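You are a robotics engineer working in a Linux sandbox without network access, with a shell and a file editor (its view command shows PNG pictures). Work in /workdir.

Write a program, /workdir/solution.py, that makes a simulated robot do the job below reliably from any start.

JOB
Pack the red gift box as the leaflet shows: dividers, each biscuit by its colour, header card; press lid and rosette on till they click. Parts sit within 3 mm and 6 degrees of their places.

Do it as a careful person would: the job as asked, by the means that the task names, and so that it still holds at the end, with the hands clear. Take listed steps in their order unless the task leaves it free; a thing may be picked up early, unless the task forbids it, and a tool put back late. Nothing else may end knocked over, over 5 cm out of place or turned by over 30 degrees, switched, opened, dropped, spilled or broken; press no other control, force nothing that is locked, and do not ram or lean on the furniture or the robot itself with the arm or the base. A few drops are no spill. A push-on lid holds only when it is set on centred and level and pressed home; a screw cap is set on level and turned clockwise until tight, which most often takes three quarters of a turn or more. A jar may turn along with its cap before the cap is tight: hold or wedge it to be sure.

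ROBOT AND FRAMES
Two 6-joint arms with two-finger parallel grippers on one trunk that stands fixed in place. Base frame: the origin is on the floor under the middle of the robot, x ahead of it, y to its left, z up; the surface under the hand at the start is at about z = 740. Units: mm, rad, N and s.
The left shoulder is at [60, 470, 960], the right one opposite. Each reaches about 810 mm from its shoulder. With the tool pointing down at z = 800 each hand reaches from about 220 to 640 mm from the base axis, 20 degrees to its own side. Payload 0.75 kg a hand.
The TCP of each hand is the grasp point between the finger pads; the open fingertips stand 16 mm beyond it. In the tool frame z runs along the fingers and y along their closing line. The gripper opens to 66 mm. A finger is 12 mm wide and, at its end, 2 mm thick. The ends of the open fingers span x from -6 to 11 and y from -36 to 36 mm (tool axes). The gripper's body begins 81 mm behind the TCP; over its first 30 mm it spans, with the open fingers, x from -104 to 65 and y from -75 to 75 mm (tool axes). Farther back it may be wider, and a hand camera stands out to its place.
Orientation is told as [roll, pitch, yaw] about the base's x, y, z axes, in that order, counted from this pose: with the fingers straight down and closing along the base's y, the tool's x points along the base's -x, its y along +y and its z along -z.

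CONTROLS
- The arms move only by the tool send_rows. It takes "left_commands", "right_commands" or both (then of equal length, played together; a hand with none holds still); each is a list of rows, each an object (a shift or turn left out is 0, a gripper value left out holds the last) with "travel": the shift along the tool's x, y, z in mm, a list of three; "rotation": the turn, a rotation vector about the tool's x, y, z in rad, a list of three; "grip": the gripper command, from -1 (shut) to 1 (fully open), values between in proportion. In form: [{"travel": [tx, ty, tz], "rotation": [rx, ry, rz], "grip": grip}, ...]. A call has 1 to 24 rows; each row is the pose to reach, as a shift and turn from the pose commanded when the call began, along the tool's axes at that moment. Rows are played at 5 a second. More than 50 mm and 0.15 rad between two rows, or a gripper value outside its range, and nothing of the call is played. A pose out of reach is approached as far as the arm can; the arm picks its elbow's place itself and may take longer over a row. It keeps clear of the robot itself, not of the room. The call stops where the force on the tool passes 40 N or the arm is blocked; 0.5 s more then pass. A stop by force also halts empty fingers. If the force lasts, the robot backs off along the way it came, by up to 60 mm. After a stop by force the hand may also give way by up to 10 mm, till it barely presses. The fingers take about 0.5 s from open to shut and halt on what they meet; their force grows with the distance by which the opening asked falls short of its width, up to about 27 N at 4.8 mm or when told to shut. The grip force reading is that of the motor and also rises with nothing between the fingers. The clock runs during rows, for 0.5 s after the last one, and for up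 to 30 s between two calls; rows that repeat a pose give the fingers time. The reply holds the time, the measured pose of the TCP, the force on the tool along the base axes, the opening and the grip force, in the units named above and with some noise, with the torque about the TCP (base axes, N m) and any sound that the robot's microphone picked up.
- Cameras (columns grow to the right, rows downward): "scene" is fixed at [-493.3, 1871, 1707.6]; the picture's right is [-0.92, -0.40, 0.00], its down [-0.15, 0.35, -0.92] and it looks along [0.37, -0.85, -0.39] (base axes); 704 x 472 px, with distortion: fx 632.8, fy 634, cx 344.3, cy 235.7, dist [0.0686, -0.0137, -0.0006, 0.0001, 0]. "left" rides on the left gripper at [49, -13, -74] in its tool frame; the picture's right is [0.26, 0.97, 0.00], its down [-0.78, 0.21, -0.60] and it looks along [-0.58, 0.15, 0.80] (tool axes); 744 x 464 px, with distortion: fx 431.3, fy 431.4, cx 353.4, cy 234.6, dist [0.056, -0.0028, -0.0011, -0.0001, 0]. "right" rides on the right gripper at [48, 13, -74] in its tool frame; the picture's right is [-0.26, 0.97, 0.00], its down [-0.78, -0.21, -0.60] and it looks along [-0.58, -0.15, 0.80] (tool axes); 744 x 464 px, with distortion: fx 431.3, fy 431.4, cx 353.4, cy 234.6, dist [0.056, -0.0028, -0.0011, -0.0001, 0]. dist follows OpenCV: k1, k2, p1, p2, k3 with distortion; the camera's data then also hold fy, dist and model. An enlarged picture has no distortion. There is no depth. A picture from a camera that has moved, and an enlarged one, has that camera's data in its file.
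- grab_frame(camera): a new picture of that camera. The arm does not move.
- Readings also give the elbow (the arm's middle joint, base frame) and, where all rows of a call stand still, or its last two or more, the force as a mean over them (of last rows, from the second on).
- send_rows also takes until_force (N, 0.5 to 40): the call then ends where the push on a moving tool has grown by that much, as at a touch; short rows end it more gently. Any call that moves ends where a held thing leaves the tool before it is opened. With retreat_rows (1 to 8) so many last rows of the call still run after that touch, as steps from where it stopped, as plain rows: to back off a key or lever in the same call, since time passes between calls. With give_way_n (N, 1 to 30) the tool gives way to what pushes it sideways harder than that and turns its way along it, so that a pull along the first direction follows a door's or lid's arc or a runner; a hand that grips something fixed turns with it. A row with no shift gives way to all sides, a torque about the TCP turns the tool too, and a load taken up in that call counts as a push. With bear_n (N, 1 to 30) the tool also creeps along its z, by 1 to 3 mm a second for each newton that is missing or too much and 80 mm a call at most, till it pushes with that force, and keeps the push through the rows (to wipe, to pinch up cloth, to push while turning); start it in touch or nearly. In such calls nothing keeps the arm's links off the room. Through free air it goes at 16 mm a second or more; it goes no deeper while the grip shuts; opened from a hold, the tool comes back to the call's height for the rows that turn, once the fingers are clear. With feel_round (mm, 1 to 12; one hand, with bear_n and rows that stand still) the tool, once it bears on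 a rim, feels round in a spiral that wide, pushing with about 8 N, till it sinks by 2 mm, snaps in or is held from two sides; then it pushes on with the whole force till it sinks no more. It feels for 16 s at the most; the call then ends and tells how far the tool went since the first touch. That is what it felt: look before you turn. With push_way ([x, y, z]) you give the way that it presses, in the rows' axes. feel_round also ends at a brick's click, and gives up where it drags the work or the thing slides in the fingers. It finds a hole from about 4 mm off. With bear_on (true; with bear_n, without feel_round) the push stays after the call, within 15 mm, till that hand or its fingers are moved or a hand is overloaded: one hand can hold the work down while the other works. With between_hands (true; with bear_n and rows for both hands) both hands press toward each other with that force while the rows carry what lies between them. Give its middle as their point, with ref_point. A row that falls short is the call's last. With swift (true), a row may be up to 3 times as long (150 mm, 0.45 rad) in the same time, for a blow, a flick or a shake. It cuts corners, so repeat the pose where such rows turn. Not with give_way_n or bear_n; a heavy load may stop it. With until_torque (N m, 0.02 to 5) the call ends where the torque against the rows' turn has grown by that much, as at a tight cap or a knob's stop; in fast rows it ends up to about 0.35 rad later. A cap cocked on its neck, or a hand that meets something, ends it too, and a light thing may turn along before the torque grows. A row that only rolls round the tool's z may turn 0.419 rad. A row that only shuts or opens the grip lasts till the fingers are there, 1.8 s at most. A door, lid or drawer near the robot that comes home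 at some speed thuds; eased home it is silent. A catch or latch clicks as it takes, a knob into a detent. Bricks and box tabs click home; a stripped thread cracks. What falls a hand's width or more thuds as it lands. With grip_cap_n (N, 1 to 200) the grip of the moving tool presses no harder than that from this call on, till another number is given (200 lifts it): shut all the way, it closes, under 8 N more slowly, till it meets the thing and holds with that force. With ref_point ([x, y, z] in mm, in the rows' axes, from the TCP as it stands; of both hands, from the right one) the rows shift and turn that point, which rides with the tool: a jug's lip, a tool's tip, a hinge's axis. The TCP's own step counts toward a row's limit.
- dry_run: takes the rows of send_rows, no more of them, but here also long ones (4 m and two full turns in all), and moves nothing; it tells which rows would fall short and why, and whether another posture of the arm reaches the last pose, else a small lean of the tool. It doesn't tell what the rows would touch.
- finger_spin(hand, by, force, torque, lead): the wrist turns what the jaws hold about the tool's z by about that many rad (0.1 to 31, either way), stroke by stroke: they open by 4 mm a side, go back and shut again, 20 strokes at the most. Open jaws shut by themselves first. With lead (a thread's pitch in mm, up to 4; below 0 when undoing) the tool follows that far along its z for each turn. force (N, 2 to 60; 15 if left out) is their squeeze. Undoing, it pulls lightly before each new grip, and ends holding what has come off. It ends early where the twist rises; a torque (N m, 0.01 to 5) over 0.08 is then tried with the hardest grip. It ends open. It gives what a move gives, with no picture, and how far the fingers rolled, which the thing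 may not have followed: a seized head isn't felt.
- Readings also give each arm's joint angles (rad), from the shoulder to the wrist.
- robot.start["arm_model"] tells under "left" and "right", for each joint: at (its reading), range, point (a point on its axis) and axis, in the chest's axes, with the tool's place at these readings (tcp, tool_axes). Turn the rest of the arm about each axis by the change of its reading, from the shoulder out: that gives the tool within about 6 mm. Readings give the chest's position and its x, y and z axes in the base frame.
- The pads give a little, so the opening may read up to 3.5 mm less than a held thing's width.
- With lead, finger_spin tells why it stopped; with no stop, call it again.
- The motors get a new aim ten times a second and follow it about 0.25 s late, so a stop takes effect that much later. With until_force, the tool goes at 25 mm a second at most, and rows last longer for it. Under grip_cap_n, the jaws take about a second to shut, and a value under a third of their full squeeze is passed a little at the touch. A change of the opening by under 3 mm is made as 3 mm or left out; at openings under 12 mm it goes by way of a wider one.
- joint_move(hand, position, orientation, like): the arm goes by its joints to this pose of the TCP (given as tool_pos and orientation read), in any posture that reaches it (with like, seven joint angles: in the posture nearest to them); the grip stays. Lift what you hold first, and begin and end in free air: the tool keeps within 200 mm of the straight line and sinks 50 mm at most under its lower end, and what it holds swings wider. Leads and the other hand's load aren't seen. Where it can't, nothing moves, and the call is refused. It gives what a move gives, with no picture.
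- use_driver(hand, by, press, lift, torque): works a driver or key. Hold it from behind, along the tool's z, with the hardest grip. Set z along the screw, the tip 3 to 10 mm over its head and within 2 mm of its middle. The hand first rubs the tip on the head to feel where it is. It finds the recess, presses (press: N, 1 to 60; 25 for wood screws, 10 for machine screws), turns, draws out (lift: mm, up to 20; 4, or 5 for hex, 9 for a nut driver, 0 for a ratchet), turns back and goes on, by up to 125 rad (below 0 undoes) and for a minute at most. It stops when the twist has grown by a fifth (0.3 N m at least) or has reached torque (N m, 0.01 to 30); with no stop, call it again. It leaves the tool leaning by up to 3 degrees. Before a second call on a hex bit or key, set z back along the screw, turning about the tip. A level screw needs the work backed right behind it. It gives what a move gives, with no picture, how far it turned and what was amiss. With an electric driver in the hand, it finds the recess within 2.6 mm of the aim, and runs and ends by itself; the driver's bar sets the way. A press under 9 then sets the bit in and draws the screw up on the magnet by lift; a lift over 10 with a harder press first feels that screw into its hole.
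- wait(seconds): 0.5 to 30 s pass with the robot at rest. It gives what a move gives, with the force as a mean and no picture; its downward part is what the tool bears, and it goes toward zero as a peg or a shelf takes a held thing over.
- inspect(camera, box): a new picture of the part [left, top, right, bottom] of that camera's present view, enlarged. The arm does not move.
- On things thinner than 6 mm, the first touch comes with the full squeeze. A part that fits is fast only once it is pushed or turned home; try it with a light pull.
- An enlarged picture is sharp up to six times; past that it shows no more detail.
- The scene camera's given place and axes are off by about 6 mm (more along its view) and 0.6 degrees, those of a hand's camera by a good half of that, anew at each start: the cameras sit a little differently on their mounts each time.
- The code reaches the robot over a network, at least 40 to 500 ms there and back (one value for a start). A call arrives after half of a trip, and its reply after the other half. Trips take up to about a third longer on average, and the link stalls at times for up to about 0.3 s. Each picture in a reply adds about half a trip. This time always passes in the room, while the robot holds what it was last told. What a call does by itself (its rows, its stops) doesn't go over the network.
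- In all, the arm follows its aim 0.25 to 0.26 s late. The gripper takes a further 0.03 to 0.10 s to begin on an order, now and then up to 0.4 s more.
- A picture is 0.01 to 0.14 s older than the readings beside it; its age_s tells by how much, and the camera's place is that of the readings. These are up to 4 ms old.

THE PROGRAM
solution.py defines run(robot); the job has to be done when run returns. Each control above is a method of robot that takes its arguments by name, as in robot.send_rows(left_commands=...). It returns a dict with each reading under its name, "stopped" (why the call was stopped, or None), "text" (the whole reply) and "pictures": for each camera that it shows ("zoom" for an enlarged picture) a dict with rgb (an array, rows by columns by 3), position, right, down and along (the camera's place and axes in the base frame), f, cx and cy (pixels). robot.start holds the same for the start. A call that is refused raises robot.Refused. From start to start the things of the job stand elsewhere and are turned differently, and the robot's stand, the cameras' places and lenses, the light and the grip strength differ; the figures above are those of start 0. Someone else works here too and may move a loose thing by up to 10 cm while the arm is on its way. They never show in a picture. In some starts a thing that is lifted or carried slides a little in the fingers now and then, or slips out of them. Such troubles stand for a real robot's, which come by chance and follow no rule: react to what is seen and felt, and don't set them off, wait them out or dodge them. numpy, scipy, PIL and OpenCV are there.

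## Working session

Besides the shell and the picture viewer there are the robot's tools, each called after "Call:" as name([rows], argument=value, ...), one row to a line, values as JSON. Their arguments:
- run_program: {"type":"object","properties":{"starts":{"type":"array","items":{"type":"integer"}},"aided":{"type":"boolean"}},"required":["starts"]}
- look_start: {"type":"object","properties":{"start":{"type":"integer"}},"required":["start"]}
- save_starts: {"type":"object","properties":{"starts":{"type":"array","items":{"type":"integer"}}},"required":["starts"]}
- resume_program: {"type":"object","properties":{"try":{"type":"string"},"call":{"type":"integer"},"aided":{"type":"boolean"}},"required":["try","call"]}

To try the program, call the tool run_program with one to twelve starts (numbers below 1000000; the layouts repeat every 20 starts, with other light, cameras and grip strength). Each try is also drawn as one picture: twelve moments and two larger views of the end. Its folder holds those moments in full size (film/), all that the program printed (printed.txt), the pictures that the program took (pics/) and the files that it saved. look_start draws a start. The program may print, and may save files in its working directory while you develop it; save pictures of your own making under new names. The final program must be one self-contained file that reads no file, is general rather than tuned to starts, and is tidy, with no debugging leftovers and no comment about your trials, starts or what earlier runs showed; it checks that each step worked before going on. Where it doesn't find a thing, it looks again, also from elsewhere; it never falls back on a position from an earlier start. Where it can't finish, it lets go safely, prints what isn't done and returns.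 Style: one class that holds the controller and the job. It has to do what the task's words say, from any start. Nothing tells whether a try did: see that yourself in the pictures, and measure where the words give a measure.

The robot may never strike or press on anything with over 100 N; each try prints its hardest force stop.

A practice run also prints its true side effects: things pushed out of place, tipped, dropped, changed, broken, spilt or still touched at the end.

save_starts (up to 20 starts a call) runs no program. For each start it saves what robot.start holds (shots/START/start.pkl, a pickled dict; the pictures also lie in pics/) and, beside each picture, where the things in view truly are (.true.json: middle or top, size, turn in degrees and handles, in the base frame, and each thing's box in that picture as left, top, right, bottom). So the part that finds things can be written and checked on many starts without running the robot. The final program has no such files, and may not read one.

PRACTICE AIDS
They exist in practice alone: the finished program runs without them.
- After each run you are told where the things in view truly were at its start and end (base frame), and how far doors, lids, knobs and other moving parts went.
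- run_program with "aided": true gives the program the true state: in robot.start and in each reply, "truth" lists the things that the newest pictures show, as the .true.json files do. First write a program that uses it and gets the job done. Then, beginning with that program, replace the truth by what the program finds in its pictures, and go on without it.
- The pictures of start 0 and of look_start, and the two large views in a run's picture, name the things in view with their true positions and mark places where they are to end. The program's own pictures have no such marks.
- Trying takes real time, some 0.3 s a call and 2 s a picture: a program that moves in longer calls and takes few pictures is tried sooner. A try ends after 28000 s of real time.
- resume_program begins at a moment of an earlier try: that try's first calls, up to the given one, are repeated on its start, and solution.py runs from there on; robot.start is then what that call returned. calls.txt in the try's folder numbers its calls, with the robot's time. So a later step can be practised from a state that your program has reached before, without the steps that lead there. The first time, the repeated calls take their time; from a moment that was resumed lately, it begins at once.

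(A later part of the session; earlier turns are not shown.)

View /workdir/tmp/a.jpg

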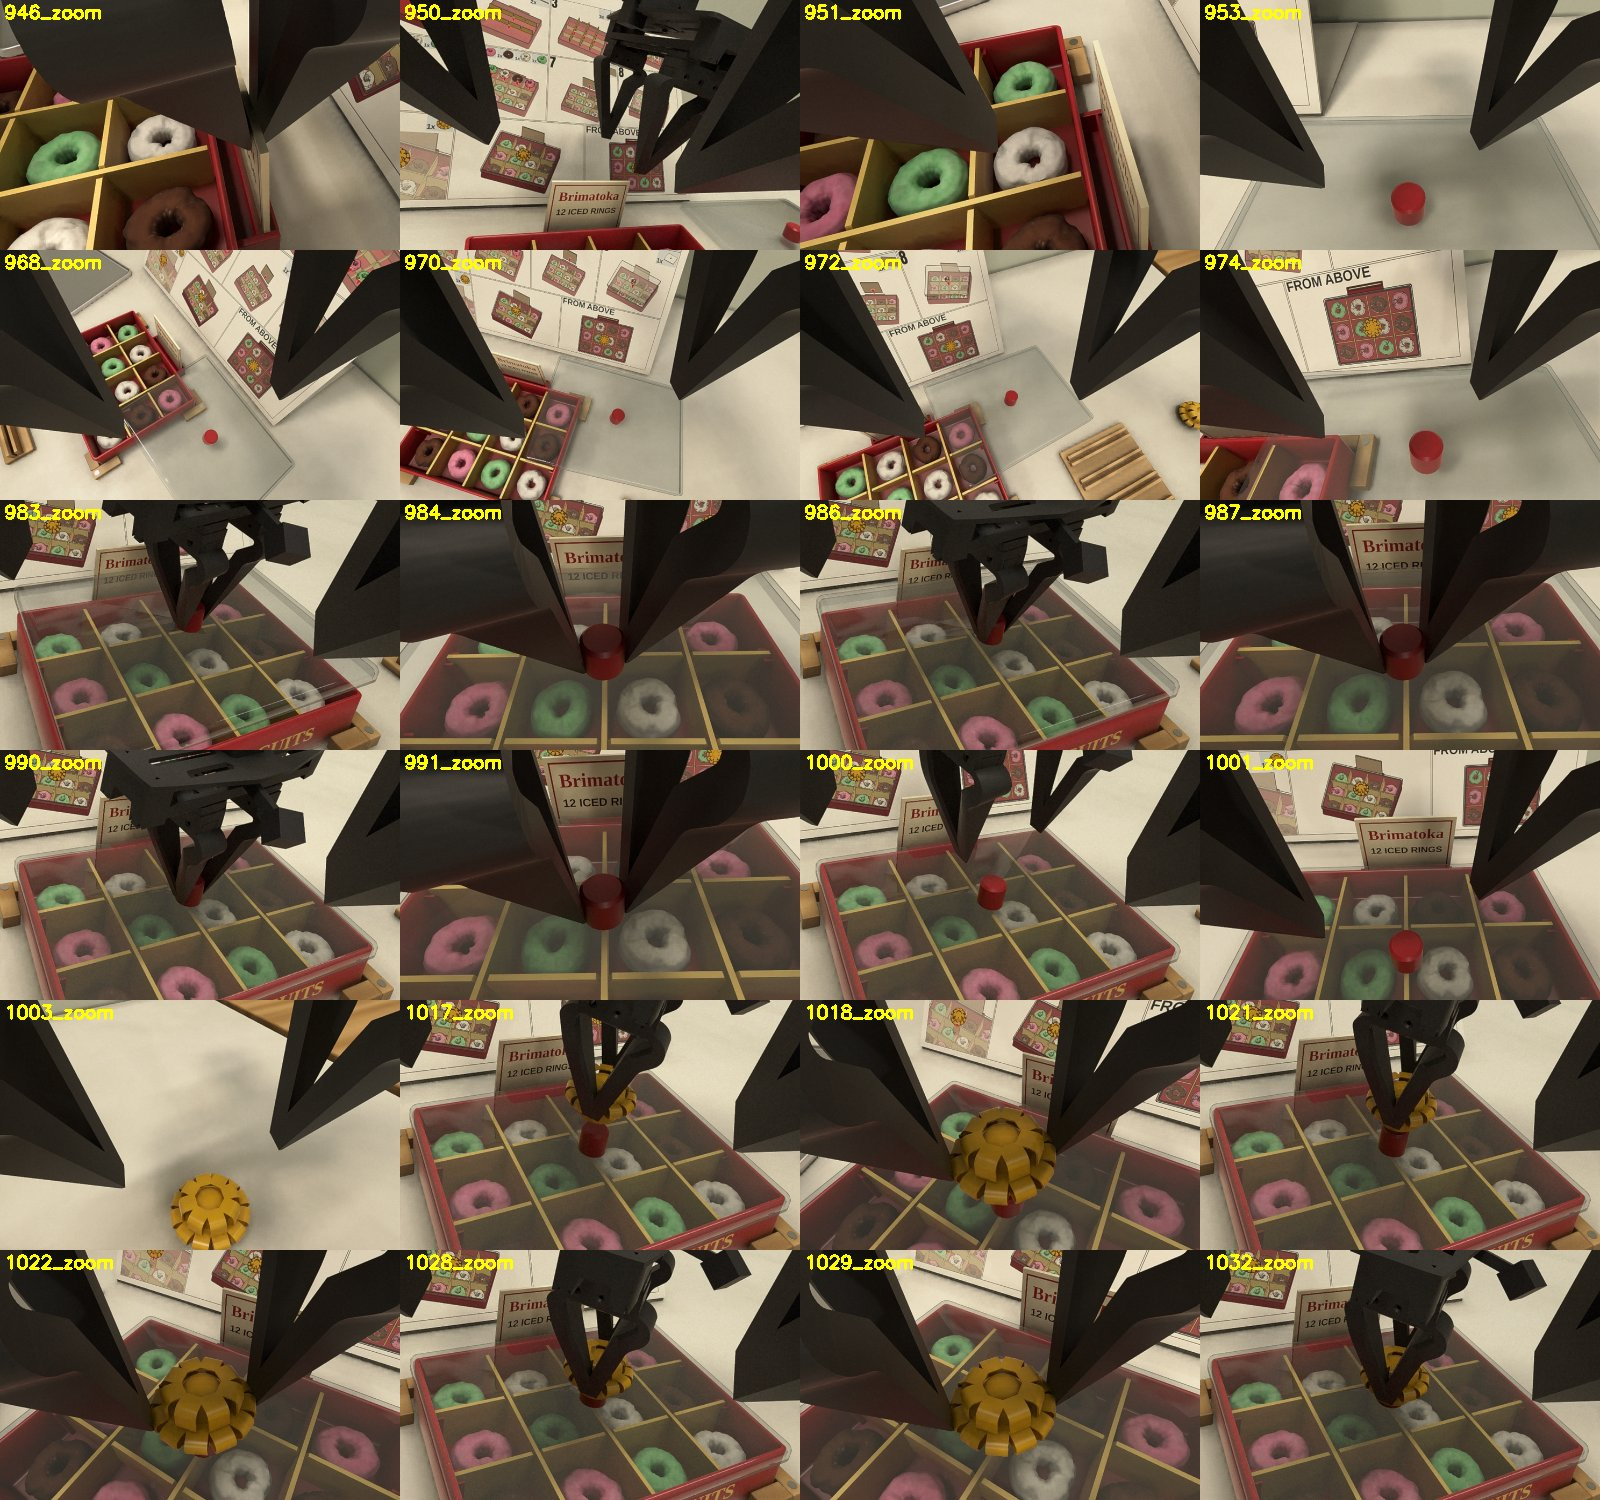

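View /workdir/tmp/b.jpg

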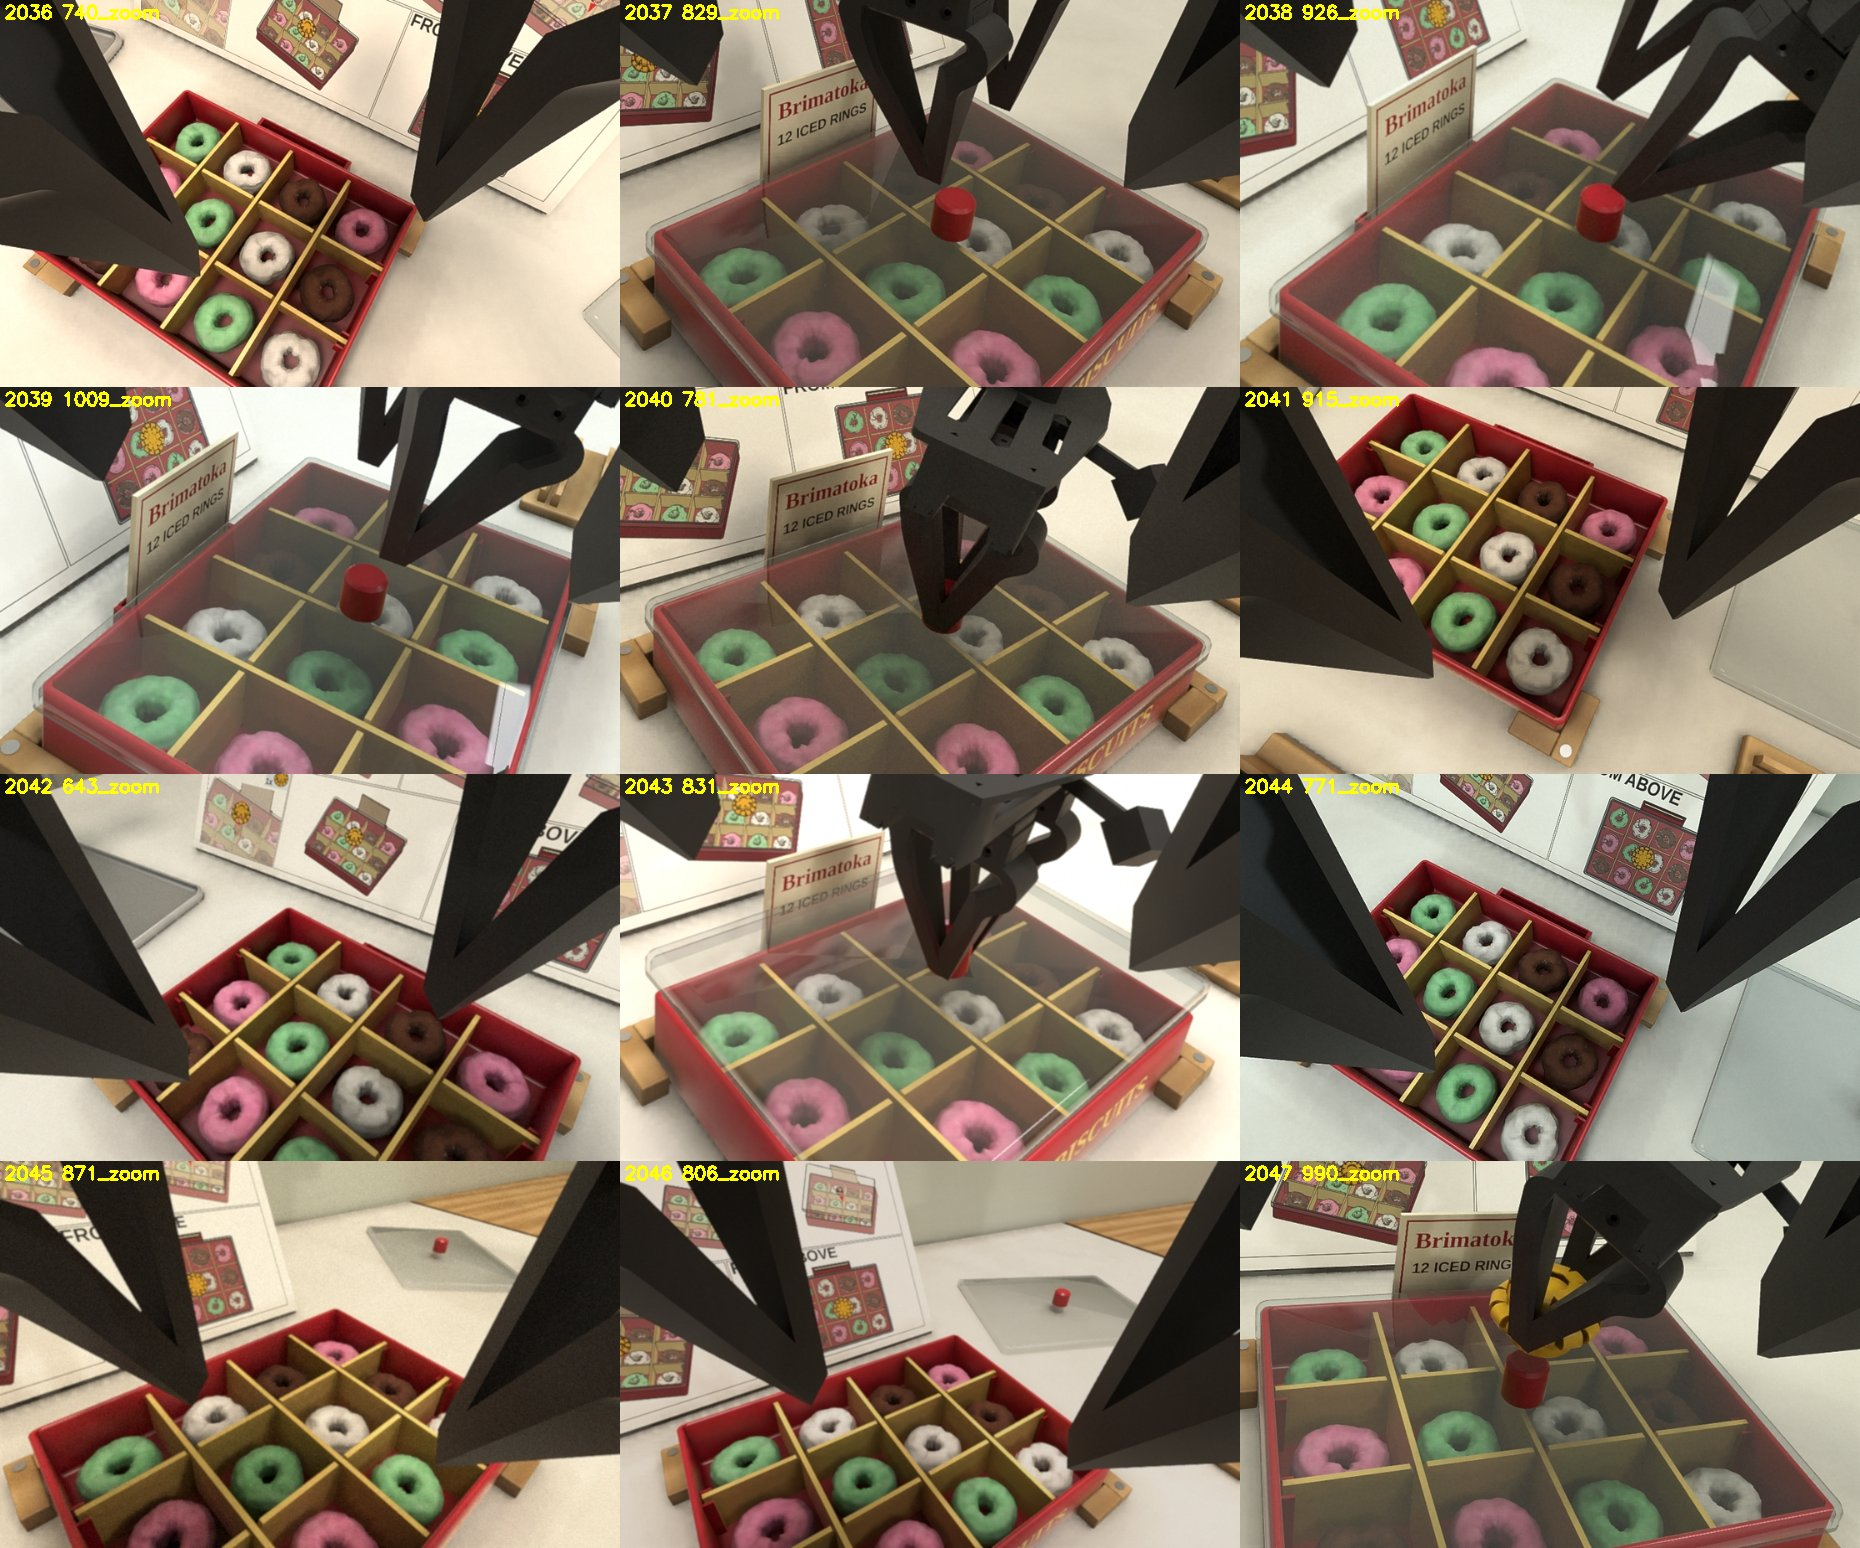

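```bash
cd /workdir; md5sum solution.py tmp/final_072.py; grep -n "^class \|^import \|^from \|^def run" solution.py; grep -n -i "trial\|debug\|truth\|earlier run\|start [0-9]\|todo\|imwrite\|np.save\|np.load" solution.py; grep -n "print(" solution.py; sed -n 1,22p solution.py; tail -5 solution.py
```

```text
b9c4885e86d76169ab9a30a5580f3996  solution.py
b9c4885e86d76169ab9a30a5580f3996  tmp/final_072.py
1:import functools
2:import itertools
3:from types import SimpleNamespace as Record
5:import cv2
6:import numpy as np
7:from scipy.spatial.distance import cdist
8:from scipy.spatial.transform import Rotation
980:class GiftBoxPacker:
2187:def run(robot):
2120:            print(f"Trouble: {trouble}")
2184:        print("Not done: " + ", ".join(undone) if undone else "The box is packed.")
import functools
import itertools
from types import SimpleNamespace as Record

import cv2
import numpy as np
from scipy.spatial.distance import cdist
from scipy.spatial.transform import Rotation

X, Y, Z = np.eye(3)
DOWN = np.diag([-1.0, 1.0, -1.0])


# ---------------------------------------------------------------- poses

def turn(vector):
    """Rotation matrix of a rotation vector."""
    return cv2.Rodrigues(np.asarray(vector, float))[0]


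def about(axis, angle):
    return turn(np.multiply(axis, angle))
        print("Not done: " + ", ".join(undone) if undone else "The box is packed.")


def run(robot):
    GiftBoxPacker(robot).work()
```

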